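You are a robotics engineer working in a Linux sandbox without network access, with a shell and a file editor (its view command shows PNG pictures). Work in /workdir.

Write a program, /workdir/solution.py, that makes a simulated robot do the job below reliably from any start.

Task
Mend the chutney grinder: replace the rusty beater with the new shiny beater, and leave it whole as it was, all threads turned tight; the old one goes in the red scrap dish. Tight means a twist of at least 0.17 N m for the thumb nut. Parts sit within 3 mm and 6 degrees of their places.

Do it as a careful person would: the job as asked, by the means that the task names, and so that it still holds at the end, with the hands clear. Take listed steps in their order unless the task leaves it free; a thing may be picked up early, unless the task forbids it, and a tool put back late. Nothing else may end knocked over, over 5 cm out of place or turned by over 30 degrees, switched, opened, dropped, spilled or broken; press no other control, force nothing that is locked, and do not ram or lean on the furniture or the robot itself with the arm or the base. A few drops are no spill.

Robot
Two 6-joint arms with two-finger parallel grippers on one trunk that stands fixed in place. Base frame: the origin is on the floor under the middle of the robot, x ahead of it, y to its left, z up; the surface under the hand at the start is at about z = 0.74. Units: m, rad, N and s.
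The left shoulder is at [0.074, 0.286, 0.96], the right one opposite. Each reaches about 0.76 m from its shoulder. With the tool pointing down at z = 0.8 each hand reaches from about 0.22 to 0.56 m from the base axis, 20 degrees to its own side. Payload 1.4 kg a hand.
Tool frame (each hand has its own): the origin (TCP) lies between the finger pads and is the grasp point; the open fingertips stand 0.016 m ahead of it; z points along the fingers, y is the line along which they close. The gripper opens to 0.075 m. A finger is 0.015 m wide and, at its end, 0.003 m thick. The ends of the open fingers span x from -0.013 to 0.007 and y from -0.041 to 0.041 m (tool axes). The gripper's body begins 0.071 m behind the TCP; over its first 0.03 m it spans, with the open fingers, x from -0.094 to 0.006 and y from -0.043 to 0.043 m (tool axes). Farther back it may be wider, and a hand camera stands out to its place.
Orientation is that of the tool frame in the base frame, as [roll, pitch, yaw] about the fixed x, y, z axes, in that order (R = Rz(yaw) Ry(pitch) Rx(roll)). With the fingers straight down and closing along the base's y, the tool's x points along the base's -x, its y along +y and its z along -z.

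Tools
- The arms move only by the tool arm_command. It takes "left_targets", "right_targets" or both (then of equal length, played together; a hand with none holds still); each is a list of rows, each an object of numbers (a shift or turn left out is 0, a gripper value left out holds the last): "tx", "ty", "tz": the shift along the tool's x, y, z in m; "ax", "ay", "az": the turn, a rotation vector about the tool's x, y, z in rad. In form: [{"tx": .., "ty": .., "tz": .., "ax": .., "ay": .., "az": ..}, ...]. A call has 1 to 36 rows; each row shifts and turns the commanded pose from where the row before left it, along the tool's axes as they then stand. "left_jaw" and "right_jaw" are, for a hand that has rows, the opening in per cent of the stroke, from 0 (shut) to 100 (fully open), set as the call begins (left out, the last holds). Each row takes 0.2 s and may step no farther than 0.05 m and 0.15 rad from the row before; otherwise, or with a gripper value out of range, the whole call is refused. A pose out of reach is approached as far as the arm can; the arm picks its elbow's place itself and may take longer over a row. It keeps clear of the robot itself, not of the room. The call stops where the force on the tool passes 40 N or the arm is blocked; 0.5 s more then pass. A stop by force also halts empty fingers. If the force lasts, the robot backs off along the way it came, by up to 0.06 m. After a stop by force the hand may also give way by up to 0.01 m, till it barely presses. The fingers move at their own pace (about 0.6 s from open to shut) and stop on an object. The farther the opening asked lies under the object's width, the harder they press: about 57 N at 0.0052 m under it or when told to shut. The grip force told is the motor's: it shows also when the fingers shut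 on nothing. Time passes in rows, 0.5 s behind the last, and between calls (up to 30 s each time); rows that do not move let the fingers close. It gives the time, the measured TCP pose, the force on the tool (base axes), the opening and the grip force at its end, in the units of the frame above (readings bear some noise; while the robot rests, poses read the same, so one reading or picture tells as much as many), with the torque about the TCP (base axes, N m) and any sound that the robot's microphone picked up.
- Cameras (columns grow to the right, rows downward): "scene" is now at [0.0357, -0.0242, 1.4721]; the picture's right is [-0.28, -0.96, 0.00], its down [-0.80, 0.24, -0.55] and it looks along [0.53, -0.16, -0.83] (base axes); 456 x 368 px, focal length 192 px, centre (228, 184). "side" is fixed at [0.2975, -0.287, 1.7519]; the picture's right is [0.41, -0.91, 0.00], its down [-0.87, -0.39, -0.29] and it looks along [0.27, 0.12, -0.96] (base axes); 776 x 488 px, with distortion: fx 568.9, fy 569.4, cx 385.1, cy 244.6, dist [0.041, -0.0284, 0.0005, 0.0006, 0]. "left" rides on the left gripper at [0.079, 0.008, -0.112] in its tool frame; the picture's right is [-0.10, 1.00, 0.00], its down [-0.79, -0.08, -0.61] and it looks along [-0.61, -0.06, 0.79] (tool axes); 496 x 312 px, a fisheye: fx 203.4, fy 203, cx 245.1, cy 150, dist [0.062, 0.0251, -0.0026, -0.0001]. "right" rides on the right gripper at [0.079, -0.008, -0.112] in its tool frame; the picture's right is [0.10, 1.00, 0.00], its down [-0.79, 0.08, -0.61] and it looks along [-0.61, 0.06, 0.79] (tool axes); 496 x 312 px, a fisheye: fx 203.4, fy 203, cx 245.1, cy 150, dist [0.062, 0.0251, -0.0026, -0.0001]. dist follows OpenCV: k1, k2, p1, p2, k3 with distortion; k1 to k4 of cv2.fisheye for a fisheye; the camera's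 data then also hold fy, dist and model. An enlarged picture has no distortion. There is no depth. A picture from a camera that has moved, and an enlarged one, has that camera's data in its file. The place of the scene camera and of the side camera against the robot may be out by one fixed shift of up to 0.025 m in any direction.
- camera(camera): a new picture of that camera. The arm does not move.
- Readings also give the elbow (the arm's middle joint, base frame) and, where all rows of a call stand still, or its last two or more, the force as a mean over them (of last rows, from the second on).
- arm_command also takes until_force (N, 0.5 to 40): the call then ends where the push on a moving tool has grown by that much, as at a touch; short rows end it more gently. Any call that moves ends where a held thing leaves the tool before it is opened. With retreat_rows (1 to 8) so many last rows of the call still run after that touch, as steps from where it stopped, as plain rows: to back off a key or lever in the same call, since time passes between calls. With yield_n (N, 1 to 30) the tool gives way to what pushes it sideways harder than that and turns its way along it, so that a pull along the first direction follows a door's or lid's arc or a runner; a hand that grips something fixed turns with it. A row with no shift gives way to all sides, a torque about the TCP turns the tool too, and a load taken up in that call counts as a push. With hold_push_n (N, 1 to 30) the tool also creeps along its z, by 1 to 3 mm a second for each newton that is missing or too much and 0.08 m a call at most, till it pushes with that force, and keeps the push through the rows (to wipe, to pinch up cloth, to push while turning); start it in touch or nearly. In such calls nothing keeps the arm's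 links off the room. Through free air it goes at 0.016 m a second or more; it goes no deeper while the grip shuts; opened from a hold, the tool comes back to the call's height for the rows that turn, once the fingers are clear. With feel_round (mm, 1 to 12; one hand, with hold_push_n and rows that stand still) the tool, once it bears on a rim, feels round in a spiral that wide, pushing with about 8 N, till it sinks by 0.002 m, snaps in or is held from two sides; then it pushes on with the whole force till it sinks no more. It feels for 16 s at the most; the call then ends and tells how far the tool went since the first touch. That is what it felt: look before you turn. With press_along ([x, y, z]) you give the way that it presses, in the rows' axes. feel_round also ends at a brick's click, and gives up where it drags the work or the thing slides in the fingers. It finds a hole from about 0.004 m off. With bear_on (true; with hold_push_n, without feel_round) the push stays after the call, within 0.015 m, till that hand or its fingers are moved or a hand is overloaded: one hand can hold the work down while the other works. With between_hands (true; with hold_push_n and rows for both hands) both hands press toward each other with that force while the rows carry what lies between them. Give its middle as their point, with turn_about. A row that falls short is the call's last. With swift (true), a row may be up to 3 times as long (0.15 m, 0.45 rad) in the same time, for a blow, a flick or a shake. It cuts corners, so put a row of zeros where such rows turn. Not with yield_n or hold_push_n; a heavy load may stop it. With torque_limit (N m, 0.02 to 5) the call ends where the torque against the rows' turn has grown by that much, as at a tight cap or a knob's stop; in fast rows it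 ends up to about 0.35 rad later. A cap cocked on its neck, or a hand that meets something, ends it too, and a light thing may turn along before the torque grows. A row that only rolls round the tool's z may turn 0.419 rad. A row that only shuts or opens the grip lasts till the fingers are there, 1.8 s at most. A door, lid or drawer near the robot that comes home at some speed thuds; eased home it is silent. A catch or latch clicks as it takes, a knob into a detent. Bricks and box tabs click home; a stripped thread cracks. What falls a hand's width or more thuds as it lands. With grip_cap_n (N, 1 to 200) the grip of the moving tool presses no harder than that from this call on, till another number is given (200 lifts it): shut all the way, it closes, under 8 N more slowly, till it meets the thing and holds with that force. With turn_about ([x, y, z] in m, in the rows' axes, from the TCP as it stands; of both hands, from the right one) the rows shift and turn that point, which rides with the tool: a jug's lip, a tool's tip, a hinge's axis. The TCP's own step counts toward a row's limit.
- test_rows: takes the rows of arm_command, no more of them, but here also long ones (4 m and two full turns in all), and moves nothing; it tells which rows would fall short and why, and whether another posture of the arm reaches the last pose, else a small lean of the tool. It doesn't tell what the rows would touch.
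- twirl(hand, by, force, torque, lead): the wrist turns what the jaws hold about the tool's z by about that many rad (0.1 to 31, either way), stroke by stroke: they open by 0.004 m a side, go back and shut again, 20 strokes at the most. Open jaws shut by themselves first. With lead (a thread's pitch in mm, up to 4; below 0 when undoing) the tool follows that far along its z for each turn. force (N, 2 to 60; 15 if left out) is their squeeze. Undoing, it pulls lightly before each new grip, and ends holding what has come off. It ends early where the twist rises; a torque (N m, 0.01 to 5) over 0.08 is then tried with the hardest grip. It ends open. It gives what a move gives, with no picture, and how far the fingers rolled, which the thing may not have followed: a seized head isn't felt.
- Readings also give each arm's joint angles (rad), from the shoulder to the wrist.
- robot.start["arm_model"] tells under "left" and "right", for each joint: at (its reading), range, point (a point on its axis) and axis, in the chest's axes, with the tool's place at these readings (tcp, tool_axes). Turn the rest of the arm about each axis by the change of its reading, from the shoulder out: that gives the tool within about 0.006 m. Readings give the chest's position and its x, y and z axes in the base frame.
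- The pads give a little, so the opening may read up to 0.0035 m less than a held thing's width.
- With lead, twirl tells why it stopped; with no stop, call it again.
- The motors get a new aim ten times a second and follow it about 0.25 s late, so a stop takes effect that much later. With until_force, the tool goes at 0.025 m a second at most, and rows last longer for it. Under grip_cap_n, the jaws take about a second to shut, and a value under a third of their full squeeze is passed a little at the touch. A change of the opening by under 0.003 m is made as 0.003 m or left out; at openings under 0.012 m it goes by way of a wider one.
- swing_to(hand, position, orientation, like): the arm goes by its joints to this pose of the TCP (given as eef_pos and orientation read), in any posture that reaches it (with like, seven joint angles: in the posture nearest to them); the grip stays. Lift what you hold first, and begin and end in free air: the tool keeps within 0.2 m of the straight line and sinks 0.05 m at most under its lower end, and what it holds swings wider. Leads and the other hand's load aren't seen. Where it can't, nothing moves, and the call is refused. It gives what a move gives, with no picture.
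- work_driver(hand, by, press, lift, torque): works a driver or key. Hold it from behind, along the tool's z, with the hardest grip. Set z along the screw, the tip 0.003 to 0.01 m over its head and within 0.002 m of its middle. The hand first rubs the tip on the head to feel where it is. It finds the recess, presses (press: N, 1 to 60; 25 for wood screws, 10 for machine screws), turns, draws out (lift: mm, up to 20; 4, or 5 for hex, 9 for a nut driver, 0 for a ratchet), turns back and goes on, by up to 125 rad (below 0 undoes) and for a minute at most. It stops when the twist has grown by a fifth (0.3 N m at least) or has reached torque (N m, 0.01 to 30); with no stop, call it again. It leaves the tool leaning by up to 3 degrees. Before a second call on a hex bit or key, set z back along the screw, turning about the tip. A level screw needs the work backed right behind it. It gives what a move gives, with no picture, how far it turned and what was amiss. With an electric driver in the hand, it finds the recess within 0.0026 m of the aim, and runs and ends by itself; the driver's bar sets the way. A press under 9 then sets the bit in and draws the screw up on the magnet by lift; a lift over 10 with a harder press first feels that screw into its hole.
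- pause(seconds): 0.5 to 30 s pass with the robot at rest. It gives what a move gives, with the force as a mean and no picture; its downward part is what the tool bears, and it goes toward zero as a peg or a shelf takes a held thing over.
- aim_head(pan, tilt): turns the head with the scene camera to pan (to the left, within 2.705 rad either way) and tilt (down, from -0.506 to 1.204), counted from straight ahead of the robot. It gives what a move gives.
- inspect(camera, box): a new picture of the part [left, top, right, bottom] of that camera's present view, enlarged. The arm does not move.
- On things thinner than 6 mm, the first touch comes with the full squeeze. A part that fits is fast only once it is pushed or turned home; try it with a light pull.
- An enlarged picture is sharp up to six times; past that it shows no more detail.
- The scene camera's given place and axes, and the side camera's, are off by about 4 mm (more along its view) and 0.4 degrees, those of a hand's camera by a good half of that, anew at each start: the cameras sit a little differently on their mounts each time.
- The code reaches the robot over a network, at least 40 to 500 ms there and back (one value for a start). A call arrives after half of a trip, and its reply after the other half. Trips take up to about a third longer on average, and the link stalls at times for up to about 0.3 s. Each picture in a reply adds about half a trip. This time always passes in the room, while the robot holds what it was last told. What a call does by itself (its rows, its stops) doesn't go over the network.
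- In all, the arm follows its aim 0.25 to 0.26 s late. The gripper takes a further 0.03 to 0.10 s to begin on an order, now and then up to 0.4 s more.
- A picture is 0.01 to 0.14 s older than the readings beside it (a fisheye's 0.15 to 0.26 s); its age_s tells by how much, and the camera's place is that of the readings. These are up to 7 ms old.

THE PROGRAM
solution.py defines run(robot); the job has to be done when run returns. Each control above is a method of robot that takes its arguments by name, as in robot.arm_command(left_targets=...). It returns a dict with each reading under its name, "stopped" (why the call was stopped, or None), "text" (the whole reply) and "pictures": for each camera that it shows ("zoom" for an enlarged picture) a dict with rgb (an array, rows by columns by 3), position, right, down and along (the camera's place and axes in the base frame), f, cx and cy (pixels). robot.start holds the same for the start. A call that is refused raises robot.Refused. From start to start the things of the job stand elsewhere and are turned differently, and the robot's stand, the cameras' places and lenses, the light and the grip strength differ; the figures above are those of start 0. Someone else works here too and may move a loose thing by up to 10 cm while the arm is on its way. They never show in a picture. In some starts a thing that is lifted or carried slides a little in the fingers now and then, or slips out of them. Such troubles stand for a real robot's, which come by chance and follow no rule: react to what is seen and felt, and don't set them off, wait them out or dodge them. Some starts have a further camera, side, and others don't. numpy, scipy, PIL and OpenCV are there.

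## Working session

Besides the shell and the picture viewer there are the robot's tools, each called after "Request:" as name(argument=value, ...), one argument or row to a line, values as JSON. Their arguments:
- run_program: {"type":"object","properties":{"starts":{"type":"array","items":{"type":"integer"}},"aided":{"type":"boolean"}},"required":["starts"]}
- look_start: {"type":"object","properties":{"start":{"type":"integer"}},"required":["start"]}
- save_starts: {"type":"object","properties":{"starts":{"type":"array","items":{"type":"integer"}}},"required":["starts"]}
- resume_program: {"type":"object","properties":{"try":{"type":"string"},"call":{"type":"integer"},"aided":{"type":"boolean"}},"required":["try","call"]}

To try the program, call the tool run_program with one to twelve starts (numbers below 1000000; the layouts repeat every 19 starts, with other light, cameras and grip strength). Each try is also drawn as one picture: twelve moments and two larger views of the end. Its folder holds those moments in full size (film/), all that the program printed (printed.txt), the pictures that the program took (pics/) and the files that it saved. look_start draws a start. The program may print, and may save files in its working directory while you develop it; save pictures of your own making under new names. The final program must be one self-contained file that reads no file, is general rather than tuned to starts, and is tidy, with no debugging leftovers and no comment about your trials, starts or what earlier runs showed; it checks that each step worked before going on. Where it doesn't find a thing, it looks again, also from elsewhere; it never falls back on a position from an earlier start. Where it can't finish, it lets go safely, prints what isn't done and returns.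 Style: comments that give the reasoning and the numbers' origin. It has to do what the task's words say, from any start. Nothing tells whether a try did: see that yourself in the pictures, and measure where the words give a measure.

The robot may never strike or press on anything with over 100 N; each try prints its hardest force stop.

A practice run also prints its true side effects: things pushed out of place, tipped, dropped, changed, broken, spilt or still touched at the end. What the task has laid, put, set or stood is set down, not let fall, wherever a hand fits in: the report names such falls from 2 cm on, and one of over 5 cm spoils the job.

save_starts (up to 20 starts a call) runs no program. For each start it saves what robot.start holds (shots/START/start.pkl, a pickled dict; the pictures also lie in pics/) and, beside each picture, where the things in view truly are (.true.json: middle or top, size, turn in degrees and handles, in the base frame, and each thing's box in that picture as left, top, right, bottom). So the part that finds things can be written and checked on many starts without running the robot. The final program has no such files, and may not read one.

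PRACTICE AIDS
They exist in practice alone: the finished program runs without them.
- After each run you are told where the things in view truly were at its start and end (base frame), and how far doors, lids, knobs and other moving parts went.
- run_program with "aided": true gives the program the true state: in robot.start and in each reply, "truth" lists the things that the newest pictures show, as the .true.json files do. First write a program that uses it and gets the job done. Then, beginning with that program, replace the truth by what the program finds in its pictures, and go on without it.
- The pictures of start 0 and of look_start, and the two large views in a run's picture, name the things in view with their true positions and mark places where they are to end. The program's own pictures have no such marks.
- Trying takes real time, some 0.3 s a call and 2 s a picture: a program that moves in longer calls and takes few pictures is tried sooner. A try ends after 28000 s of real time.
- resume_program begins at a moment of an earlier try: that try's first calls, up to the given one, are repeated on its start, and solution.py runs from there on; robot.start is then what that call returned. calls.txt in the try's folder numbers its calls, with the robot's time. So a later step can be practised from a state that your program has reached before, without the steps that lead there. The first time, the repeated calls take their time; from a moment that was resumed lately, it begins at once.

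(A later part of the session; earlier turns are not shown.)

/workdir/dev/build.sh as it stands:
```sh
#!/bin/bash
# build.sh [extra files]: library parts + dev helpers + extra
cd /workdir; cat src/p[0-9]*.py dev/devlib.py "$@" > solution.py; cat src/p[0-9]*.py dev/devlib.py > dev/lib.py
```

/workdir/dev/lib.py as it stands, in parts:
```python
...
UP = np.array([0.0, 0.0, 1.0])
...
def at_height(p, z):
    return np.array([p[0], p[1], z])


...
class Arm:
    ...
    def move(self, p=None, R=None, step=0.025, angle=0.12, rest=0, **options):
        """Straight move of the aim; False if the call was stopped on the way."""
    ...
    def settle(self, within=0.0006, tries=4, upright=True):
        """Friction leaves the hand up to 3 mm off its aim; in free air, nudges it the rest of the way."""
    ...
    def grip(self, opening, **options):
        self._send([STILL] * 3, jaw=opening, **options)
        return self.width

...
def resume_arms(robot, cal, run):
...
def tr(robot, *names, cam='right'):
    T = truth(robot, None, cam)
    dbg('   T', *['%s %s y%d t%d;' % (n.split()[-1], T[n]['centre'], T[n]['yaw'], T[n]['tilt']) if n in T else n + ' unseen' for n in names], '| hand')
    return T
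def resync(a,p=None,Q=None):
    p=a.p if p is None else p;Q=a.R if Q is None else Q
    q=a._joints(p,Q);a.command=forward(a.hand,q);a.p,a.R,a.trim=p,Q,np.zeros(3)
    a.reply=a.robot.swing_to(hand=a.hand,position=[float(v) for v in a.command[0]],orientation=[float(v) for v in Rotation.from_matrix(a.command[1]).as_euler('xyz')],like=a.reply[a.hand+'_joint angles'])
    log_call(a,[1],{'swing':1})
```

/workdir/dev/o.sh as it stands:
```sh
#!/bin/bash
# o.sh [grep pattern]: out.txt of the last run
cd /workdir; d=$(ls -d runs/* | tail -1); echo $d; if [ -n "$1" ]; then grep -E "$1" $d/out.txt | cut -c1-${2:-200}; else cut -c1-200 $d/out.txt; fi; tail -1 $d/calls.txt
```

```bash
cd /workdir; dev/o.sh . 200
```

```text
runs/029_start5
OFF [-0.  0.  0.]
  . r t747.0 n1  [ 0.3883 -0.0768  0.9129] e [-0.6 -1.6  0.5] [0.2 0.  0.5] F [-5.9 -3.8 -2.2] T [ 0.01 -0.04  0.02] w 0.0133 g 58.6 
  . r t748.0 n2  [ 0.3905 -0.0749  0.9129] e [1.6 0.3 0.5] [ 0.4 -0.2  0.5] F [-4.  -3.  -1.6] T [-0.01 -0.01  0.05] w 0.0133 g 58.1 
  . r t749.0 n2  [ 0.3881 -0.0754  0.9113] e [-0.9 -0.1 -1.1] [0.1 0.1 0.2] F [2.4 1.  1. ] T [-0.01  0.04  0.05] w 0.0133 g 58.2 
  . r t749.9 n2  [ 0.3895 -0.0744  0.9126] e [0.5 0.9 0.2] [ 0.2 -0.1  0.2] F [-3.1 -2.3 -2.2] T [0.03 0.   0.04] w 0.0133 g 57.8 
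  . r t750.9 n2  [ 0.3895 -0.0744  0.9126] e [0.5 0.9 0.2] [ 0.2 -0.1  0.2] F [-2.9 -2.4 -1.4] T [0.03 0.01 0.03] w 0.0133 g 57.8 
  . r t752.3 n4  [ 0.3887 -0.0753  0.8956] e [-0.2 -0.1  1.2] [0.2 0.  0.1] F [-1.3 -0.4  0.4] T [0.   0.05 0.03] w 0.0133 g 58.1 
   T lid [0.376, -0.056, 0.876] y134 t7; | hand
  . r t754.1 n6  [ 0.3952 -0.0696  0.8942] e [-0.9 -1.5 -0.2] [0.  0.4 0.2] F [-5.8 -3.7 -0.8] T [ 0.05 -0.03  0.  ] w 0.0133 g 58.1 
   T lid [0.382, -0.051, 0.875] y134 t7; jar [0.374, -0.05, 0.796] y135 t0; | hand
  . r t755.8 n5  [ 0.3937 -0.0711  0.8893] e [-1.1 -1.7 -2.3] [-0.8  0.7  0.1] F [4.2 2.7 0.1] T [-0.04 -0.01 -0.04] w 0.0133 g 58.0 
   T lid [0.38, -0.052, 0.87] y134 t6; jar [0.374, -0.05, 0.796] y135 t0; | hand
  . r t757.5 n5  [ 0.3927 -0.0723  0.8885] e [-0.9 -1.7 -0.1] [-0.6  0.3 -0.2] F [4.3 2.2 1.8] T [ 0.02 -0.07 -0.04] w 0.0133 g 57.9 
   T lid [0.379, -0.052, 0.869] y134 t3; jar [0.374, -0.05, 0.795] y135 t0; | hand
  . r t759.2 n5  [ 0.3913 -0.0732  0.8852] e [-1.2 -1.5 -0.4] [-0.6  0.5  0.1] F [3.6 1.5 3.4] T [ 0.14 -0.2  -0.06] w 0.0133 g 57.9 
   T lid [0.379, -0.053, 0.866] y134 t1; jar [0.374, -0.05, 0.796] y135 t0; | hand
  . r t760.9 n5  [ 0.3905 -0.0734  0.884 ] e [0.8 1.1 1. ] [-0.   0.2  0. ] F [4.3 1.9 4.1] T [ 0.11 -0.16 -0.01] w 0.0133 g 58.2 
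   T lid [0.378, -0.054, 0.865] y134 t0; jar [0.374, -0.05, 0.796] y135 t0; | hand
  . r t762.3 n4  [ 0.3902 -0.0735  0.8835] e [0.5 1.  3.5] [0.  0.2 0. ] F [4.8 2.  9.4] T [-0.2   0.03  0.02] w 0.0133 g 57.7 
   T lid [0.378, -0.054, 0.865] y134 t0; jar [0.374, -0.05, 0.795] y135 t0; | hand
  . r t763.8 n4  [ 0.3901 -0.0736  0.883 ] e [0.4 0.9 6. ] [ 0.2  0.2 -0. ] F [ 0.7 -0.1 10.8] T [-0.21  0.   -0.03] w 0.0133 g 58.1 
   T lid [0.378, -0.054, 0.865] y134 t0; jar [0.374, -0.05, 0.795] y135 t0; | hand
  . r t765.3 n4  [ 0.3898 -0.0736  0.8816] e [0.1 0.9 7.6] [0.3 0.  0. ] F [ 3.4  0.2 14. ] T [-0.42  0.26  0.03] w 0.0133 g 57.7 ['heard: snap']
   T lid [0.378, -0.054, 0.864] y134 t0; jar [0.374, -0.05, 0.795] y135 t0; | hand
  . r t766.4 n2  [ 0.3901 -0.0735  0.8821] e [0.4 1.  4.1] [0.3 0.  0. ] F [-1.7 -2.5  6.8] T [-0.29  0.1   0.02] w 0.0133 g 58.2 
  . r t767.4 n2  [ 0.3902 -0.0734  0.8829] e [0.5 1.1 0.9] [0.2 0.  0. ] F [-5.6 -3.9 -1. ] T [ 0.13 -0.12 -0.01] w 0.0133 g 57.7 
  . r t768.3 n2  [ 0.3906 -0.0736  0.8844] e [ 0.9  0.9 -1.6] [-0.1 -0.   0. ] F [-5.8 -3.8 -5. ] T [0.11 0.03 0.03] w 0.0133 g 57.7 
  . r t769.3 n2  [ 0.391  -0.0743  0.8865] e [ 1.3  0.2 -3.5] [-0.3 -0.1  0.1] F [-3.9 -1.3 -7.7] T [0.01 0.01 0.03] w 0.0133 g 58.2 
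  . r t770.3 n2  [ 0.3921 -0.0752  0.8892] e [ 2.4 -0.7 -4.8] [-0.7 -0.3  0.1] F [-4.8 -2.4 -8.4] T [-0.06 -0.05  0.02] w 0.0133 g 58.0 
  . r t771.3 n2  [ 0.3928 -0.0759  0.892 ] e [ 3.1 -1.4 -6. ] [-1.1 -0.5  0.2] F [-3.  -1.1 -8.5] T [-0.16 -0.16  0.03] w 0.0133 g 58.3 
  . r t772.2 n2  [ 0.3937 -0.077   0.8939] e [ 4.  -2.5 -8.1] [-1.3 -0.5  0. ] F [ -0.6   0.9 -10.1] T [-0.26 -0.19  0.02] w 0.0133 g 58.1 
  . r t773.2 n2  [ 0.394  -0.0777  0.8971] e [ 4.3 -3.2 -8.9] [-1.7 -0.8  0.1] F [ -0.1   0.9 -11.4] T [-0.35 -0.28  0.01] w 0.0133 g 58.1 
   T lid [0.382, -0.057, 0.876] y134 t2; jar [0.379, -0.055, 0.807] y135 t2; | hand
OFF [-0.0021  0.0021  0.    ]
  . r t774.1 n1  [ 0.3982 -0.0742  0.9066] e [11.3 -1.1 -5.9] [-1.  -2.7  1.4] F [ -8.4  -4.9 -12.6] T [ 0.16 -0.61  0.26] w 0.0133 g 58.1 
  . r t775.1 n2  [ 0.3959 -0.0743  0.9082] e [ 9.  -1.1 -4.2] [-1.2 -3.2  1.2] F [ 7.2  1.1 -8.7] T [ 0.27 -0.31  0.21] w 0.0133 g 58.2 
  . r t776.0 n2  [ 0.3964 -0.0741  0.9094] e [ 9.5 -1.  -3. ] [-1.4 -3.4  1.2] F [  3.4  -1.3 -11.2] T [ 0.26 -0.35  0.21] w 0.0133 g 58.0 
  . r t777.0 n2  [ 0.3968 -0.0742  0.9099] e [ 9.9 -1.1 -2.5] [-1.4 -3.5  1.3] F [ -1.8  -4.9 -11.8] T [ 0.2  -0.37  0.25] w 0.0133 g 57.9 
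  . r t778.0 n2  [ 0.3968 -0.0742  0.91  ] e [ 9.9 -1.1 -2.4] [-1.5 -3.5  1.2] F [ -1.3  -4.8 -12.2] T [ 0.27 -0.35  0.21] w 0.0133 g 58.0 
  . r t779.4 n4  [ 0.3924 -0.0707  0.8963] e [5.6 2.4 1.9] [-0.2 -2.5  1.1] F [ 2.5 -1.8 -5.9] T [ 0.41 -0.12  0.14] w 0.0133 g 58.1 
   T lid [0.382, -0.053, 0.875] y136 t5; | hand
  . r t781.2 n6  [ 0.3955 -0.0664  0.8949] e [ 1.5 -0.4  0.4] [-0.6 -1.8  2. ] F [-6.  -7.2 -7.7] T [ 0.51 -0.28  0.27] w 0.0133 g 58.0 
   T lid [0.385, -0.049, 0.874] y137 t5; jar [0.379, -0.051, 0.805] y138 t5; | hand
  . r t782.9 n5  [ 0.3925 -0.0662  0.8909] e [-0.2  1.1 -0.7] [-0.8 -1.1  1.3] F [ 6.   0.5 -5.3] T [ 0.39 -0.04  0.15] w 0.0133 g 57.8 
   T lid [0.382, -0.048, 0.87] y136 t4; jar [0.378, -0.049, 0.801] y137 t4; | hand
  . r t784.6 n5  [ 0.39   -0.0672  0.8885] e [-1.5  1.3 -0.1] [-1.1 -0.7  0.6] F [ 7.7  2.7 -4.2] T [0.13 0.14 0.03] w 0.0133 g 58.0 
   T lid [0.379, -0.049, 0.867] y135 t3; jar [0.376, -0.047, 0.799] y136 t3; | hand
  . r t786.3 n5  [ 0.3878 -0.0691  0.8868] e [-2.6  0.4  1.2] [-1.4 -0.3 -0.1] F [ 6.5  3.2 -2.2] T [-0.12  0.14 -0.02] w 0.0133 g 58.3 
   T lid [0.377, -0.05, 0.866] y134 t2; jar [0.375, -0.048, 0.797] y135 t2; | hand
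  . r t788.0 n5  [ 0.3872 -0.0706  0.8867] e [-0.4  1.8  3.7] [-1.  -0.8 -0.2] F [6.5 3.2 0.5] T [-0.24  0.09 -0.04] w 0.0133 g 57.7 
   T lid [0.376, -0.051, 0.866] y134 t3; jar [0.375, -0.048, 0.798] y135 t3; | hand
  . r t789.4 n4  [ 0.3867 -0.0702  0.8859] e [-0.9  2.2  5.9] [-0.9 -0.9 -0.2] F [3.8 0.8 4.6] T [-0.22  0.06  0.  ] w 0.0133 g 57.7 
   T lid [0.376, -0.051, 0.866] y134 t3; jar [0.375, -0.048, 0.798] y135 t3; | hand
  . r t790.9 n4  [ 0.3867 -0.0702  0.8856] e [-0.9  2.2  8.6] [-0.7 -0.9 -0.3] F [6.2 1.4 9.3] T [-0.25  0.16  0.  ] w 0.0133 g 57.8 
   T lid [0.376, -0.051, 0.866] y134 t3; jar [0.375, -0.048, 0.798] y135 t3; | hand
  . r t792.4 n4  [ 0.3868 -0.0703  0.8848] e [-0.8  2.1 10.8] [-0.5 -1.  -0.3] F [ 3.9 -0.6 11.8] T [-0.23  0.2   0.03] w 0.0133 g 58.0 
   T lid [0.376, -0.051, 0.866] y134 t2; jar [0.375, -0.048, 0.797] y135 t2; | hand
  . r t793.5 n2  [ 0.3868 -0.0702  0.8854] e [-0.8  2.2  7.4] [-0.5 -1.  -0.2] F [-2.4 -5.1  4.5] T [-0.14  0.06 -0.02] w 0.0133 g 58.0 
  . r t794.4 n2  [ 0.3867 -0.0701  0.8862] e [-0.9  2.3  4.2] [-0.6 -0.9 -0.3] F [-2.1 -4.  -2.5] T [0.01 0.1  0.04] w 0.0133 g 57.9 
  . r t795.4 n2  [ 0.3868 -0.0709  0.8876] e [-0.8  1.5  1.6] [-0.8 -0.8 -0.2] F [-4.  -3.4 -6.7] T [-0.1   0.01 -0.03] w 0.0133 g 58.7 
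  . r t796.5 n2  [ 0.3873 -0.0713  0.8899] e [-0.3  1.  -0.1] [-1.2 -1.1 -0.1] F [-1.5 -1.4 -8.6] T [-0.11 -0.06  0.01] w 0.0133 g 58.1 
  . r t797.4 n2  [ 0.3881 -0.0718  0.8931] e [ 0.5  0.6 -0.9] [-1.6 -1.3 -0. ] F [ 4.4  2.1 -8.5] T [-0.18 -0.13  0.02] w 0.0133 g 57.9 
  . r t798.4 n2  [ 0.389  -0.0729  0.8956] e [ 1.5 -0.5 -2.4] [-2.  -1.5 -0. ] F [-0.7 -0.5 -9.3] T [-0.32 -0.23 -0.01] w 0.0133 g 58.5 
  . r t799.4 n2  [ 0.3892 -0.074   0.8985] e [ 1.6 -1.6 -3.5] [-2.2 -1.7 -0.1] F [  1.3   0.6 -11.1] T [-0.37 -0.23 -0.02] w 0.0133 g 58.4 
  . r t800.4 n2  [ 0.3897 -0.0747  0.9024] e [ 2.1 -2.4 -3.6] [-2.5 -1.9 -0.1] F [  2.6   1.9 -10.9] T [-0.4  -0.19  0.  ] w 0.0133 g 58.1 
   T lid [0.38, -0.056, 0.88] y134 t5; jar [0.38, -0.056, 0.811] y135 t5; | hand
OFF [ 0.0021 -0.0021 -0.    ]
  . r t801.3 n1  [ 0.3967 -0.0749  0.9115] e [ 5.6  2.4 -0.9] [-1.1 -2.9  0.7] F [ -9.7  -4.9 -11.4] T [ 0.   -0.77  0.21] w 0.0133 g 58.0 
  . r t802.2 n2  [ 0.3961 -0.0752  0.9102] e [ 5.1  2.2 -2.3] [-0.8 -2.7  0.6] F [ 2.1  3.3 -7.8] T [-0.01 -0.62  0.17] w 0.0133 g 58.1 
  . r t803.2 n2  [ 0.3959 -0.0755  0.9097] e [ 4.9  1.9 -2.8] [-0.7 -2.6  0.4] F [ 2.9  4.5 -8.9] T [-0.14 -0.62  0.12] w 0.0133 g 58.1 
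  . r t804.2 n2  [ 0.3962 -0.0764  0.9096] e [ 5.1  1.  -2.9] [-0.6 -2.5  0.3] F [ 3.2  5.3 -8.1] T [-0.24 -0.7   0.12] w 0.0133 g 57.2 
  . r t805.2 n2  [ 0.3962 -0.0765  0.9097] e [ 5.1  0.9 -2.8] [-0.6 -2.5  0.3] F [ 2.7  5.5 -9.5] T [-0.15 -0.67  0.13] w 0.0133 g 58.2 
  . r t806.5 n4  [ 0.3925 -0.0748  0.8973] e [1.4 2.5 2.8] [ 1.  -1.4  0. ] F [ 4.9  2.7 -4.9] T [0.41 0.04 0.08] w 0.0133 g 58.1 
   T lid [0.381, -0.054, 0.875] y135 t5; | hand
  . r t808.4 n6  [ 0.3962 -0.0706  0.8971] e [-2.  -0.3  2.7] [ 0.6 -0.8  1. ] F [-7.7 -4.1 -8.1] T [ 0.4  -0.39  0.21] w 0.0133 g 58.0 
   T lid [0.384, -0.051, 0.876] y136 t5; jar [0.379, -0.053, 0.807] y137 t5; | hand
  . r t810.1 n5  [ 0.3935 -0.0718  0.894 ] e [-3.4 -0.2  2.4] [ 0.6 -0.1  0.4] F [ 5.3  3.1 -4.4] T [0.37 0.09 0.06] w 0.0133 g 57.6 
   T lid [0.381, -0.051, 0.872] y135 t4; jar [0.378, -0.051, 0.804] y136 t4; | hand
  . r t811.8 n5  [ 0.3906 -0.0731  0.8914] e [-5.2 -0.4  2.8] [ 0.3  0.2 -0.1] F [ 6.   3.1 -4.4] T [ 0.16  0.16 -0.02] w 0.0133 g 57.7 
   T lid [0.379, -0.052, 0.87] y134 t3; jar [0.376, -0.051, 0.801] y136 t3; | hand
  . r t813.5 n5  [ 0.3887 -0.0738  0.8879] e [-6.  -0.   2.3] [ 0.1  0.5 -0.5] F [ 4.4  2.7 -4.8] T [ 0.08  0.29 -0.07] w 0.0133 g 58.1 
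   T lid [0.376, -0.053, 0.867] y134 t2; jar [0.374, -0.05, 0.798] y135 t2; | hand
  . r t815.1 n5  [ 0.387  -0.075   0.8866] e [-4.8  1.7  3.6] [ 0.6  0.1 -0.8] F [ 5.8  4.5 -1.9] T [-0.04  0.29 -0.07] w 0.0133 g 58.0 
   T lid [0.375, -0.053, 0.866] y133 t2; jar [0.373, -0.05, 0.797] y134 t2; | hand
  . r t816.6 n4  [ 0.387  -0.075   0.8861] e [-4.8  1.7  6.1] [ 0.6  0.1 -0.9] F [6.4 4.4 3.8] T [-0.21  0.22 -0.1 ] w 0.0133 g 57.9 
   T lid [0.375, -0.053, 0.866] y133 t2; jar [0.373, -0.05, 0.797] y134 t2; | hand
  . r t818.1 n4  [ 0.3868 -0.0751  0.8856] e [-5.   1.6  8.6] [ 0.8 -0.  -0.9] F [3.6 2.9 5.9] T [-0.23  0.25 -0.08] w 0.0133 g 57.5 
   T lid [0.375, -0.053, 0.866] y133 t2; jar [0.373, -0.05, 0.797] y134 t2; | hand
  . r t819.6 n4  [ 0.3866 -0.075   0.8852] e [-5.2  1.6 11.2] [ 0.9 -0.1 -0.9] F [4.1 2.5 9.4] T [-0.15  0.29 -0.07] w 0.0133 g 57.4 
   T lid [0.375, -0.054, 0.866] y133 t2; jar [0.373, -0.05, 0.797] y134 t2; | hand
  . r t820.6 n2  [ 0.3867 -0.0748  0.8858] e [-5.1  1.9  7.8] [ 0.9 -0.1 -0.8] F [-2.   0.2  1.6] T [-0.11  0.23 -0.1 ] w 0.0133 g 58.0 
  . r t821.6 n2  [ 0.387  -0.0748  0.8866] e [-4.8  1.9  4.6] [ 0.8  0.1 -0.8] F [-5.3 -0.9 -4.7] T [ 0.08  0.16 -0.06] w 0.0133 g 57.8 
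  . r t822.6 n2  [ 0.387  -0.0753  0.8879] e [-4.8  1.4  1.9] [ 0.6  0.1 -0.7] F [ 2.3  2.1 -7.2] T [ 0.    0.12 -0.09] w 0.0133 g 57.6 
  . r t823.7 n2  [ 0.3881 -0.0763  0.8906] e [-3.7  0.3  0.6] [ 0.2 -0.1 -0.8] F [-2.1  1.5 -7.3] T [-0.16 -0.03 -0.08] w 0.0133 g 57.6 
  . r t824.7 n2  [ 0.3883 -0.0767  0.8931] e [-3.6 -0.1 -0.9] [-0.  -0.3 -0.7] F [ 0.8  2.5 -7.7] T [-0.18 -0.02 -0.12] w 0.0133 g 57.7 
  . r t825.9 n2  [ 0.3889 -0.0774  0.8956] e [-2.9 -0.8 -2.4] [-0.4 -0.3 -0.7] F [-0.1  3.1 -9.7] T [-0.25 -0.16 -0.06] w 0.0133 g 57.9 
  . r t826.9 n2  [ 0.3895 -0.0782  0.8986] e [-2.3 -1.5 -3.4] [-0.7 -0.6 -0.6] F [  0.2   1.9 -10.2] T [-0.31 -0.18 -0.04] w 0.0133 g 58.0 
  . r t827.9 n2  [ 0.3903 -0.0789  0.9022] e [-1.5 -2.3 -3.8] [-1.1 -0.9 -0.6] F [ -2.1   1.7 -10.6] T [-0.39 -0.23 -0.01] w 0.0133 g 57.8 
   T lid [0.379, -0.058, 0.88] y134 t4; jar [0.379, -0.058, 0.811] y135 t5; | hand
666 827.9 s camera
```

```bash
cd /workdir
grep -n -B12 -A4 "pop" runs/017_start5/out.txt | cut -c1-170; grep -l "pop" runs/*/out.txt
```

```text
16-  . l t29.1 n4  [0.2966 0.0284 0.8727] e [-18.4  20.4  50.7] [0.1 0.4 0.5] F [-2.7  1.8  1.2] T [0.01 0.04 0.05] w 0.05 g 0.1 
17-  . l t30.3 n3  [0.3164 0.0067 0.8228] e [ 1.4 -1.3  0.8] [-0.2 -0.2 -0.4] F [0.  0.4 2.7] T [0.1  0.06 0.07] w 0.05 g 0.1 
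18-  . l t31.3 n2  [0.3156 0.007  0.8222] e [ 0.6 -1.   0.2] [-0.1 -0.1 -0.3] F [ 1.8 -0.6  0.1] T [0.   0.01 0.  ] w 0.05 g 0.0 
19-  . l t32.7 n3 {'jaw': 0.0} [0.3143 0.0063 0.822 ] e [-0.7 -1.7 -0. ] [-0.5  0.3 -0.4] F [ 0.5 -0.5  0.8] T [0.   0.22 0.  ] w 0.0209 g 57.7 
20-    truth ('chutney jar', [0.374, -0.05, 0.796], 135.0, 0)
21-  . r t38.8 n27  [ 0.3893 -0.0662  0.9087] e [ 0.1  0.1 -3.3] [-0.   0.  -0.4] F [ 0.1 -0.7 -1.5] T [-0.01 -0.01 -0.04] w 0.045 g 0.2 
22-  . r t40.1 n4  [ 0.3891 -0.0671  0.8821] e [-0.2 -0.8  0.1] [-0.1 -0.1 -0.4] F [ 0.6 -0.8  1.7] T [-0.05 -0.03  0.  ] w 0.045 g 0.1 
23-  . r t41.1 n2  [ 0.389  -0.0665  0.8815] e [-0.3 -0.2 -0.5] [-0.1 -0.1 -0.3] F [-1.7 -0.7  0.2] T [-0.02  0.01 -0.01] w 0.045 g 0.1 
24-  . r t42.1 n2  [ 0.3887 -0.0667  0.8801] e [-0.6 -0.4 -1.9] [ 0.  -0.1 -0.1] F [-0.1  0.6 -0.1] T [-0.02 -0.01 -0.01] w 0.045 g 0.1 
25-  . r t43.0 n2  [ 0.3909 -0.0653  0.8834] e [1.7 1.  1.4] [ 0.1 -0.1  0.1] F [-3.7 -3.5 -0.5] T [ 0.   -0.05  0.02] w 0.045 g 0.1 
26-  . r t44.0 n2  [ 0.3891 -0.066   0.8816] e [-0.2  0.3 -0.4] [-0.1  0.1  0.2] F [ 1.7  1.4 -0.1] T [-0.02 -0.02 -0.03] w 0.045 g 0.2 
27-  . r t45.4 n3 {'jaw': 0.0} [ 0.3866 -0.0679  0.8816] e [-2.7 -1.6 -0.4] [-0.6  0.6  0.2] F [1.4 0.6 1.7] T [0.08 0.03 0.08] w 0.0133 g 57.7 
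28:  . r t46.2 n1  [ 0.3873 -0.0677  0.8835] e [-2.  -1.4 -1.5] [-0.6  0.5  0.2] F [-1.3 -3.  -0.6] T [-0.03 -0.01  0.01] w 0.0133 g 58.4 ['heard: pop']
29-  . r t47.1 n2  [ 0.3904 -0.0662  0.9201] e [ 1.1  0.1 -1.9] [-0.4  0.1  0.2] F [ 0.2  0.7 -2. ] T [ 0.02 -0.04 -0.02] w 0.0133 g 57.8 
30-  view 1 
31-    truth ('chutney jar', [0.375, -0.049, 0.795], 135.0, 0) ('chutney jar lid', [0.382, -0.05, 0.902], 135.0, 0)
32-  . r t50.5 n13  [ 0.3974 -0.3709  0.9203] e [-0.6  2.1 -1.7] [0.1 0.2 0. ] F [-4.1  1.  -1.6] T [ 0.    0.05 -0.11] w 0.0133 g 57.9 
runs/009_start4/out.txt
runs/017_start5/out.txt
```

```bash
cd /workdir; for r in 010 011; do grep -n -B10 -A3 "pop" runs/${r}_start4/out.txt | cut -c1-190; done
```

```text
(no output)
```

```bash
cd /workdir; grep -n -B22 -A3 "pop" runs/009_start4/out.txt | cut -c1-190; sed -n 1,16p runs/017_start5/out.txt | cut -c1-190
```

```text
11-  view 4 
12-    truth ('chutney jar', [0.486, 0.042, 0.796], -111.0, 0) ('chutney jar lid', [0.488, 0.048, 0.864], -111.0, 0)
13-  . l t16.7 n13 {'jaw': 53.33} [0.4741 0.0837 0.9245] e [ 0.1 -0.3 -0.5] [-0.2 -0.3 -0.2] F [ 3.4 -1.7  1.5] T [ 0.02  0.03 -0.01] w 0.0399 g 0.1 
14-0.30805460306375076 0.2443031736737915
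15-  . l t17.7 n2  [0.4959 0.0637 0.9046] e [ 1.9 -0.3 -0.4] [-0.3 -0.7 -0.2] F [-6.6  3.4 -1.3] T [-0.01 -0.05 -0.02] w 0.0399 g 0.0 
16-  view 5 
17-  . l t19.2 n3  [0.4935 0.0641 0.8803] e [-0.5  0.1 -1.7] [ 0.   0.2 -0.2] F [ 6.3 -2.6  1.1] T [0.   0.04 0.01] w 0.0399 g 0.0 
18-  . l t20.3 n2  [0.4954 0.0629 0.8833] e [ 1.4 -1.1  1.3] [-0.2 -0.3 -0.2] F [-2.3  2.  -0.9] T [-0.04 -0.01 -0.01] w 0.0399 g 0.0 
19-  . l t21.4 n2  [0.4942 0.064  0.8828] e [ 0.2 -0.   0.8] [ 0.   0.1 -0. ] F [-3.1  2.  -0.5] T [-0.03 -0.01 -0.05] w 0.0399 g 0.0 
20-  . l t22.5 n2  [0.493  0.0646 0.8815] e [-1.   0.6 -0.5] [0.1 0.3 0.1] F [-2.4  1.1 -2.5] T [ 0.01  0.   -0.01] w 0.0399 g 0.1 
21-  . l t23.5 n2  [0.4939 0.0641 0.881 ] e [-0.1  0.1 -1. ] [0.  0.  0.3] F [-4.1  1.9 -1.5] T [-0.02  0.    0.03] w 0.0399 g 0.0 
22-  . l t25.0 n3 {'jaw': 0.0} [0.4957 0.064  0.8835] e [1.7 0.  1.5] [-0.2 -0.3  0.3] F [-0.   0.   1.1] T [ 0.09  0.18 -0.08] w 0.0132 g 52.0 
23-    truth ('chutney jar', [0.486, 0.042, 0.796], -110.0, 0) ('chutney jar lid', [0.488, 0.048, 0.864], -110.0, 0)
24-  . l t26.4 n1  [0.495  0.0639 0.8842] e [ 1.  -0.1 -1.8] [-0.  -0.1  0.2] F [-6.9  2.5 -5.2] T [-0.15 -0.12 -0.02] w 0.0132 g 51.6 
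25-  . r t26.4 n0  [ 0.4586 -0.0346  0.8218] e [ 0.5  0.1 -0.2] [ 0.3  0.6 -0.6] F [-1.3 -0.9  1.7] T [ 0.06  0.08 -0.03] w 0.0211 g 52.6 
26-    truth ('chutney jar', [0.486, 0.043, 0.796], -110.0, 0) ('chutney jar lid', [0.488, 0.048, 0.864], -110.0, 0)
27-  . l t27.4 n1  [0.4954 0.065  0.887 ] e [ 1.4  1.  -3. ] [ 0.3 -0.1  0.3] F [ 0.3 -1.4 -6.4] T [-0.1  -0.16  0.  ] w 0.0132 g 52.0 
28-  . r t27.4 n0  [ 0.4594 -0.0339  0.823 ] e [1.3 0.8 1. ] [ 0.6  0.2 -0.5] F [-1.  -0.8  1.1] T [ 0.09  0.08 -0.04] w 0.0211 g 52.2 
29-    truth ('chutney jar', [0.486, 0.044, 0.797], -110.0, 0) ('chutney jar lid', [0.488, 0.049, 0.866], -110.0, 0)
30-  . l t28.5 n1  [0.4967 0.0665 0.8896] e [ 2.7  2.5 -4.4] [ 0.8 -0.2  0.2] F [-7.4  3.7 -9.1] T [-0.11 -0.3   0.1 ] w 0.0129 g 51.9 
31-  . r t28.5 n0  [ 0.4606 -0.0328  0.8244] e [2.5 1.9 2.4] [ 0.9 -0.  -0.4] F [-0.5  0.1  2.4] T [ 0.24  0.14 -0.16] w 0.0211 g 52.3 
32-    truth ('chutney jar', [0.488, 0.045, 0.8], -110.0, 1) ('chutney jar lid', [0.489, 0.05, 0.869], -110.0, 1)
33:  . l t29.6 n1  [0.4965 0.0662 0.8955] e [ 2.5  2.2 -2.5] [ 0.8 -0.3  0.2] F [ 2.9 -0.5 -1.4] T [ 0.04 -0.09  0.01] w 0.0129 g 52.3 ['heard: pop']
34:  . r t29.6 n0  [ 0.459  -0.0345  0.8217] e [ 0.9  0.2 -0.3] [ 0.4  0.7 -0.7] F [ 0.4 -0.1  1.2] T [ 0.27  0.07 -0.12] w 0.0211 g 51.9 ['heard: pop']
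35-    truth ('chutney jar', [0.486, 0.043, 0.796], -111.0, 0) ('chutney jar lid', [0.489, 0.05, 0.874], -110.0, 1)
36-  . l t30.8 n1  [0.4964 0.0664 0.8998] e [ 2.4  2.4 -2.2] [ 0.8 -0.3  0.2] F [-1.1  0.9 -1.8] T [ 0.05 -0.08 -0.01] w 0.0129 g 52.4 
37-  . r t30.8 n0  [ 0.459  -0.0345  0.8216] e [ 0.9  0.2 -0.4] [ 0.4  0.7 -0.7] F [-0.4 -0.9  1.4] T [ 0.31  0.09 -0.11] w 0.0211 g 52.0 
  . l t2.2 n8  [0.2698 0.3103 1.0002] e [-0.2  0.3  0.2] [0.1 0.3 0.1] F [ 2.7 -0.5  0.7] T [0.01 0.01 0.03] w 0.0749 g 0.1 
  . r t3.6 n4  [ 0.2717 -0.3083  0.9988] e [ 1.7  1.7 -1.2] [ 0.3 -0.6 -0.3] F [ 3.2 -0.4  2.1] T [ 0.02 -0.1  -0.08] w 0.0749 g 0.1 
  . r t7.5 n15 {'jaw': 66.67} [ 0.3913 -0.0116  0.9618] e [-0.4 -2.7 -0.2] [-0.3  0.2 -0.4] F [-5.2 -4.4 -1.8] T [-0.06  0.01 -0.05] w 0.05 g 0.1 
  . r t8.7 n3  [ 0.3907 -0.0059  0.9126] e [ 0.5 -1.7  1.5] [-0.1  0.1  0.1] F [2.9 0.7 1.3] T [-0.05 -0.02  0.04] w 0.05 g 0.1 
  . r t9.8 n3  [0.3881 0.0019 0.8843] e [ 0.2 -0.9  2.3] [-0.1  0.   0.2] F [0.6 0.1 1.4] T [-0.07  0.04  0.  ] w 0.05 g 0.1 
  . r t10.8 n2  [0.3873 0.0023 0.8819] e [-0.6 -0.5 -0.1] [-0.1  0.  -0. ] F [-2.9 -2.5 -0.9] T [-0.03  0.03  0.04] w 0.05 g 0.0 
  . r t12.4 n3 {'jaw': 0.0} [0.3863 0.0024 0.8818] e [-1.6 -0.5 -0.2] [-0.2  0.3  0.1] F [-0.8 -1.4  1. ] T [-0.05  0.27  0.06] w 0.013 g 58.6 
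  . r t20.0 n35  [ 0.3957 -0.08    0.8817] e [-4.3 -0.  -3.3] [-0.   1.   0.6] F [-2.  -1.4 -5.3] T [-0.06  0.12  0.09] w 0.013 g 57.8 
    truth ('chutney jar', [0.373, -0.05, 0.796], 135.0, 0)
  . r t20.9 n1  [ 0.3956 -0.0802  0.8814] e [-4.4 -0.2 -0.6] [-0.1  1.1  0.6] F [3.7 2.6 2. ] T [0.   0.36 0.05] w 0.013 g 58.1 
  . r t22.3 n3 {'jaw': 60.0} [ 0.3969 -0.0795  0.8804] e [-3.1  0.5 -1.6] [0.1 0.6 0. ] F [1.1 0.5 0.4] T [-0.01  0.08 -0.01] w 0.045 g 0.1 
  . r t23.3 n2  [ 0.3923 -0.0723  0.9132] e [-1.5  1.6 -2.7] [ 0.4  0.3 -0. ] F [-0.3 -0.5 -1.5] T [0.04 0.04 0.03] w 0.045 g 0.0 
[ 0.3893 -0.0663  0.    ] 135.0
  . l t27.0 n15 {'jaw': 66.67} [0.2773 0.0451 0.8908] e [-0.9  0.4 -1. ] [ 0.3  0.3 -0. ] F [ 3.4 -2.3 -1.4] T [ 0.03  0.04 -0.06] w 0.05 g 0.0 
  . l t27.8 n3  [0.2782 0.0441 0.8887] e [-18.4  17.7  51.8] [ 0.2  0.3 -0. ] F [-1.   0.9  2.6] T [ 0.04  0.02 -0.03] w 0.05 g 0.1 ["left hand out of reach, approached as far as the arm can
  . l t29.1 n4  [0.2966 0.0284 0.8727] e [-18.4  20.4  50.7] [0.1 0.4 0.5] F [-2.7  1.8  1.2] T [0.01 0.04 0.05] w 0.05 g 0.1 
```

```bash
cd /workdir; grep -nE " (44\.0|45\.4|46\.2) s" runs/017_start5/calls.txt; grep -nE " 765\.[3-5] s" runs/029_start5/calls.txt;  cat > dev/e10.py <<'E'
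def run(robot):
    L,R=resume_arms(robot,'/workdir/runs/008_start5/cal.pkl','029_start5')
    R.move(at_height(R.p,0.883),rest=2);L.move(rest=2)
    for k in range(14):
        L.move(L.p-0.002*UP,rest=1);R.move(R.p+0.002*UP,rest=2);tr(robot,'chutney jar lid','chutney jar')
        if 'heard' in R.reply['text']+L.reply['text']: break
E
dev/build.sh dev/e10.py
```

```text
27:27 44.0 s arm_command
28:28 45.4 s arm_command
29:29 46.2 s arm_command
592:592 765.3 s arm_command
593:593 765.4 s camera
```

Request:
resume_program(
  try="029_start5",
  call=593,
  aided=true,
)

```text
start 5: the program ran to its end; ended at 799 s after 44 calls; force stops 0; side effects: chutney jar is still touched; chutney lid is still touched; picture: runs/030_start5/film.png
truly, at the start (base frame, m): chutney jar middle [0.395, -0.019, 0.795], turned -72.0 degrees; shiny beater middle [0.578, -0.137, 0.749], turned -78.0 degrees; sealing collar middle [0.388, 0.003, 0.813], turned -72.0 degrees; thumb nut middle [0.388, 0.003, 0.827], turned -72.0 degrees; chutney jar lid middle [0.393, -0.013, 0.864], turned -72.0 degrees; rusty beater middle [0.388, 0.003, 0.799], turned -72.0 degrees; scrap dish top [0.612, -0.295, 0.744], turned -92.0 degrees; brass tray middle [0.398, -0.333, 0.748], turned -90.0 degrees; filter lid middle [0.323, 0.262, 0.753], turned -90.0 degrees; filter pot middle [0.423, 0.257, 0.775], turned -90.0 degrees; pressing disc middle [0.328, 0.362, 0.769], turned -90.0 degrees; pierced cup middle [0.423, 0.362, 0.773], turned -90.0 degrees; red scrap dish middle [0.612, -0.295, 0.751], turned -92.0 degrees
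truly, at the end (base frame, m): chutney jar middle [0.388, -0.066, 0.806], turned 135.0 degrees; shiny beater middle [0.578, -0.137, 0.749], turned -78.0 degrees; sealing collar middle [0.403, -0.081, 0.826], turned 117.0 degrees; thumb nut middle [0.402, -0.079, 0.84], turned 88.0 degrees; chutney jar lid middle [0.388, -0.064, 0.875], turned 134.0 degrees; rusty beater middle [0.404, -0.082, 0.812], turned 133.0 degrees; scrap dish top [0.612, -0.295, 0.744], turned -92.0 degrees; filter lid middle [0.323, 0.262, 0.753], turned -90.0 degrees; filter pot middle [0.423, 0.257, 0.775], turned -90.0 degrees; brass tray middle [0.398, -0.333, 0.748], turned -90.0 degrees; red scrap dish middle [0.612, -0.295, 0.751], turned -92.0 degrees; leaflet middle [0.757, 0.009, 0.889], turned -80.0 degrees; pressing disc middle [0.328, 0.362, 0.769], turned -90.0 degrees; pierced cup middle [0.423, 0.362, 0.773], turned -90.0 degrees; napkin middle [0.632, 0.313, 0.758], its own corners [[0.551, 0.354, 0.741], [0.606, 0.26, 0.741], [0.758, 0.276, 0.741], [0.608, 0.364, 0.747]], 20% lying open
```

```bash
cd /workdir; dev/o.sh . 200
```

```text
runs/030_start5
  . r t766.6 n3  [ 0.3901 -0.0736  0.8829] e [ 0.4  0.9 -0.1] [0.2 0.  0. ] F [-5.4 -3.8 -2.6] T [ 0.14 -0.05 -0.03] w 0.0133 g 58.2 
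  . l t767.8 n3  [0.3141 0.0051 0.823 ] e [-0.  0. -0.] [ 0.  -0.   0.1] F [ 0.2 -0.5  0.1] T [ 0.03 -0.04 -0.04] w 0.0209 g 57.9 
  . l t768.7 n2  [0.3145 0.0047 0.8223] e [ 0.4 -0.4  1.4] [-0.1 -0.1  0.1] F [-3.3  3.9  7.8] T [ 0.34  0.27 -0.08] w 0.0209 g 58.5 
  . r t769.9 n3  [ 0.3909 -0.0739  0.8835] e [ 1.2  0.6 -1.5] [-0.1 -0.1  0.1] F [-5.2 -2.6 -3. ] T [-0.04 -0.14 -0.02] w 0.0133 g 58.0 
   T lid [0.379, -0.054, 0.864] y134 t0; jar [0.375, -0.05, 0.796] y135 t0; | hand
  . l t771.0 n2  [0.3153 0.0047 0.822 ] e [ 1.2 -0.4  3. ] [-0.3 -0.2  0.3] F [-2.4  2.7  7.6] T [0.36 0.31 0.  ] w 0.0209 g 57.9 
  . r t772.2 n3  [ 0.3908 -0.0739  0.884 ] e [ 1.1  0.6 -3. ] [-0.1 -0.1  0.1] F [-1.  -0.7 -5.1] T [-0.02  0.03  0.01] w 0.0133 g 57.5 
   T lid [0.38, -0.054, 0.864] y134 t0; jar [0.375, -0.051, 0.796] y135 t0; | hand
  . l t773.2 n2  [0.316  0.0039 0.8216] e [ 1.9 -1.2  4.7] [-0.8 -0.6  0.3] F [-4.4  4.7 10. ] T [ 0.35  0.29 -0.04] w 0.0209 g 58.2 
  . r t774.4 n3  [ 0.392  -0.0752  0.8851] e [ 2.3 -0.7 -3.9] [-0.5 -0.3  0.1] F [-5.  -2.3 -8.2] T [0.03 0.02 0.06] w 0.0133 g 57.7 
   T lid [0.381, -0.056, 0.865] y134 t1; jar [0.377, -0.052, 0.796] y135 t1; | hand
  . l t775.5 n2  [0.3171 0.0025 0.8215] e [ 3.  -2.5  6.5] [-1.2 -0.9  0.3] F [-2.1  2.4  6.6] T [0.19 0.19 0.01] w 0.0209 g 57.9 
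  . r t776.7 n3  [ 0.3929 -0.076   0.8862] e [ 3.2 -1.5 -4.8] [-0.9 -0.5  0.2] F [-5.1 -2.4 -8.5] T [-0.07 -0.03  0.01] w 0.0133 g 57.7 
   T lid [0.382, -0.056, 0.866] y134 t1; jar [0.378, -0.054, 0.797] y135 t1; | hand
  . l t777.7 n2  [0.3181 0.0013 0.8213] e [ 4.  -3.7  8.3] [-1.6 -1.1  0.3] F [-1.1  0.3  1.1] T [ 0.05  0.05 -0.05] w 0.0209 g 58.4 
  . r t778.9 n3  [ 0.3931 -0.0769  0.8871] e [ 3.4 -2.4 -5.9] [-1.2 -0.6  0.2] F [ 0.3  0.4 -9.4] T [-0.1  -0.06  0.02] w 0.0133 g 57.8 
   T lid [0.382, -0.057, 0.866] y134 t2; jar [0.379, -0.055, 0.797] y135 t2; | hand
  . l t780.0 n2  [0.319  0.0005 0.8207] e [ 4.9 -4.5  9.8] [-1.8 -1.4  0.4] F [-0.1 -0.5  4.8] T [ 0.08  0.14 -0.02] w 0.0209 g 57.8 
  . r t781.1 n3  [ 0.3938 -0.078   0.8873] e [ 4.1 -3.5 -7.7] [-1.5 -0.7  0.1] F [ -1.2  -0.1 -10.4] T [-0.26 -0.19 -0.02] w 0.0133 g 58.1 
   T lid [0.383, -0.058, 0.866] y134 t2; jar [0.38, -0.056, 0.798] y135 t2; | hand
  . l t782.2 n2  [ 0.3196 -0.0002  0.8199] e [ 5.5 -5.2 10.9] [-2.2 -1.7  0.4] F [-0.4 -0.3  6.9] T [0.32 0.16 0.02] w 0.0209 g 58.1 
  . r t783.4 n3  [ 0.3948 -0.079   0.8881] e [ 5.1 -4.5 -8.9] [-1.8 -1.   0.1] F [ -1.8  -0.1 -11. ] T [-0.36 -0.18  0.02] w 0.0133 g 58.0 
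   T lid [0.384, -0.059, 0.867] y134 t3; jar [0.381, -0.057, 0.798] y135 t3; | hand
  . l t784.5 n2  [ 0.3205 -0.0015  0.8198] e [ 6.4 -6.6 12.9] [-2.6 -2.   0.3] F [-1.1 -0.5  4.9] T [0.19 0.06 0.01] w 0.0209 g 58.4 
  . r t785.7 n3  [ 0.3956 -0.0799  0.8897] e [ 5.9 -5.4 -9.3] [-2.2 -1.2  0.1] F [ -1.6  -0.6 -12. ] T [-0.44 -0.25  0.01] w 0.0133 g 58.4 
   T lid [0.384, -0.06, 0.868] y134 t3; jar [0.382, -0.059, 0.799] y135 t3; | hand
  . l t786.8 n2  [ 0.3211 -0.0028  0.82  ] e [ 7.1 -7.9 15. ] [-2.9 -2.3  0.3] F [-0.5 -0.5  6.7] T [0.2  0.05 0.  ] w 0.0209 g 58.1 
  . r t787.9 n3  [ 0.3958 -0.08    0.8909] e [  6.1  -5.5 -10.1] [-2.4 -1.3  0. ] F [ -1.2  -0.5 -12.5] T [-0.48 -0.25  0.04] w 0.0133 g 57.7 
   T lid [0.385, -0.06, 0.869] y134 t4; jar [0.383, -0.06, 0.8] y135 t4; | hand
  . l t789.0 n2  [ 0.3219 -0.0038  0.8198] e [ 7.8 -8.9 16.9] [-3.3 -2.7  0.3] F [0.7 0.3 7.1] T [0.21 0.07 0.01] w 0.0209 g 58.2 
  . r t790.2 n3  [ 0.3966 -0.0811  0.8925] e [  6.9  -6.6 -10.5] [-2.7 -1.4  0. ] F [ -1.   -0.2 -12.7] T [-0.45 -0.22 -0.01] w 0.0133 g 58.4 
   T lid [0.386, -0.061, 0.87] y134 t4; jar [0.384, -0.061, 0.802] y135 t4; | hand
  . l t791.3 n2  [ 0.3228 -0.0045  0.8201] e [ 8.7 -9.6 19.1] [-3.7 -3.   0.3] F [ 0.6 -0.2  6.9] T [ 0.15  0.   -0.02] w 0.0209 g 58.1 
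  . r t792.4 n3  [ 0.3967 -0.0814  0.8935] e [  7.   -6.9 -11.5] [-2.7 -1.5  0. ] F [  0.5   1.3 -13.4] T [-0.46 -0.27  0.02] w 0.0133 g 57.9 
   T lid [0.386, -0.061, 0.871] y134 t5; jar [0.385, -0.062, 0.802] y135 t5; | hand
  . l t793.5 n2  [ 0.3227 -0.0057  0.8196] e [  8.6 -10.8  20.7] [-4.1 -3.3  0.2] F [ 0.4 -0.1  7.7] T [ 0.16 -0.04  0.02] w 0.0209 g 58.0 
  . r t794.7 n3  [ 0.3966 -0.0814  0.8945] e [  6.9  -6.9 -12.5] [-2.9 -1.7  0.1] F [  1.    0.7 -13.8] T [-0.49 -0.26  0.02] w 0.0133 g 58.4 
   T lid [0.386, -0.062, 0.872] y134 t5; jar [0.386, -0.063, 0.803] y135 t5; | hand
  . l t795.8 n2  [ 0.3244 -0.0074  0.8201] e [ 10.3 -12.4  23.2] [-4.6 -3.8  0.3] F [-1.3  1.1  7.9] T [ 0.05 -0.05 -0.02] w 0.0209 g 58.4 
  . r t796.9 n3  [ 0.3977 -0.0824  0.8976] e [  8.   -7.9 -11.4] [-3.3 -1.8  0. ] F [ -1.5  -0.6 -14.4] T [-0.52 -0.33  0.03] w 0.0133 g 57.6 
   T lid [0.388, -0.063, 0.875] y134 t6; jar [0.388, -0.065, 0.806] y135 t6; | hand
  . l t798.0 n2  [ 0.3245 -0.0089  0.8211] e [ 10.4 -14.   26.1] [-5.1 -4.1  0.1] F [-0.8  0.3  8.3] T [ 0.1  -0.05 -0.05] w 0.0209 g 57.9 
  . r t799.2 n3  [ 0.3973 -0.0826  0.8982] e [  7.6  -8.1 -12.8] [-3.3 -1.8  0. ] F [  0.4   0.3 -14.6] T [-0.52 -0.26  0.01] w 0.0133 g 58.0 
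   T lid [0.388, -0.064, 0.875] y134 t7; jar [0.388, -0.066, 0.806] y135 t7; | hand
637 799.3 s camera
```

```bash
cd /workdir; cat > dev/e10.py <<'E'
def run(robot):
    L,R=resume_arms(robot,'/workdir/runs/008_start5/cal.pkl','017_start5')
    tr(robot,'chutney jar lid','chutney jar')
    resync(R,np.array([0.3870,-0.0688,0.882]),R.R);R.settle();R.grip(0.02);R.grip(0,grip_cap_n=20);R.grip(0,grip_cap_n=200);tr(robot,'chutney jar lid','chutney jar')
    for k in range(20):
        R.move(R.p+0.001*UP,rest=2);tr(robot,'chutney jar lid','chutney jar')
        if 'heard' in R.reply['text']+L.reply['text']: break
E
dev/build.sh dev/e10.py
```

```text
(no output)
```

Request:
resume_program(
  try="017_start5",
  call=27,
  aided=true,
)

```text
start 5: the program ran to its end; ended at 61 s after 22 calls; force stops 0; side effects: chutney jar is still touched; chutney lid is still touched; picture: runs/031_start5/film.png
truly, at the start (base frame, m): chutney jar middle [0.395, -0.019, 0.795], turned -72.0 degrees; shiny beater middle [0.578, -0.137, 0.749], turned -78.0 degrees; sealing collar middle [0.388, 0.003, 0.813], turned -72.0 degrees; thumb nut middle [0.388, 0.003, 0.827], turned -72.0 degrees; chutney jar lid middle [0.393, -0.013, 0.864], turned -72.0 degrees; rusty beater middle [0.388, 0.003, 0.799], turned -72.0 degrees; scrap dish top [0.612, -0.295, 0.744], turned -92.0 degrees; brass tray middle [0.398, -0.333, 0.748], turned -90.0 degrees; filter lid middle [0.323, 0.262, 0.753], turned -90.0 degrees; filter pot middle [0.423, 0.257, 0.775], turned -90.0 degrees; pressing disc middle [0.328, 0.362, 0.769], turned -90.0 degrees; pierced cup middle [0.423, 0.362, 0.773], turned -90.0 degrees; red scrap dish middle [0.612, -0.295, 0.751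], turned -92.0 degrees
truly, at the end (base frame, m): chutney jar middle [0.374, -0.049, 0.795], turned 135.0 degrees; shiny beater middle [0.578, -0.137, 0.749], turned -78.0 degrees; sealing collar middle [0.39, -0.066, 0.813], turned 135.0 degrees; thumb nut middle [0.39, -0.066, 0.827], turned 135.0 degrees; chutney jar lid middle [0.379, -0.053, 0.867], turned 135.0 degrees; rusty beater middle [0.39, -0.066, 0.799], turned 135.0 degrees; filter lid middle [0.323, 0.262, 0.753], turned -90.0 degrees; filter pot middle [0.423, 0.257, 0.775], turned -90.0 degrees; brass tray middle [0.398, -0.333, 0.748], turned -90.0 degrees; red scrap dish middle [0.612, -0.295, 0.751], turned -92.0 degrees; pressing disc middle [0.328, 0.362, 0.769], turned -90.0 degrees; leaflet middle [0.757, 0.009, 0.889], turned -80.0 degrees; pierced cup middle [0.423, 0.362, 0.773], turned -90.0 degrees; napkin middle [0.632, 0.313, 0.758], its own corners [[0.551, 0.354, 0.741], [0.606, 0.26, 0.741], [0.758, 0.276, 0.741], [0.608, 0.364, 0.747]], 20% lying open
truly, parts that move: red gift box right inner wall turns from 90 (shut) to 0 (open) degrees: 0 at the start, 0 to 0 on the way, 0 at the end; red gift box right wall top turns from 90 (shut) to 0 (open) degrees: 0 at the start, 0 to 0 on the way, 0 at the end; red gift box right front ear turns from 90 (shut) to 0 (open) degrees: -0 at the start, -0 to -0 on the way, -0 at the end
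```

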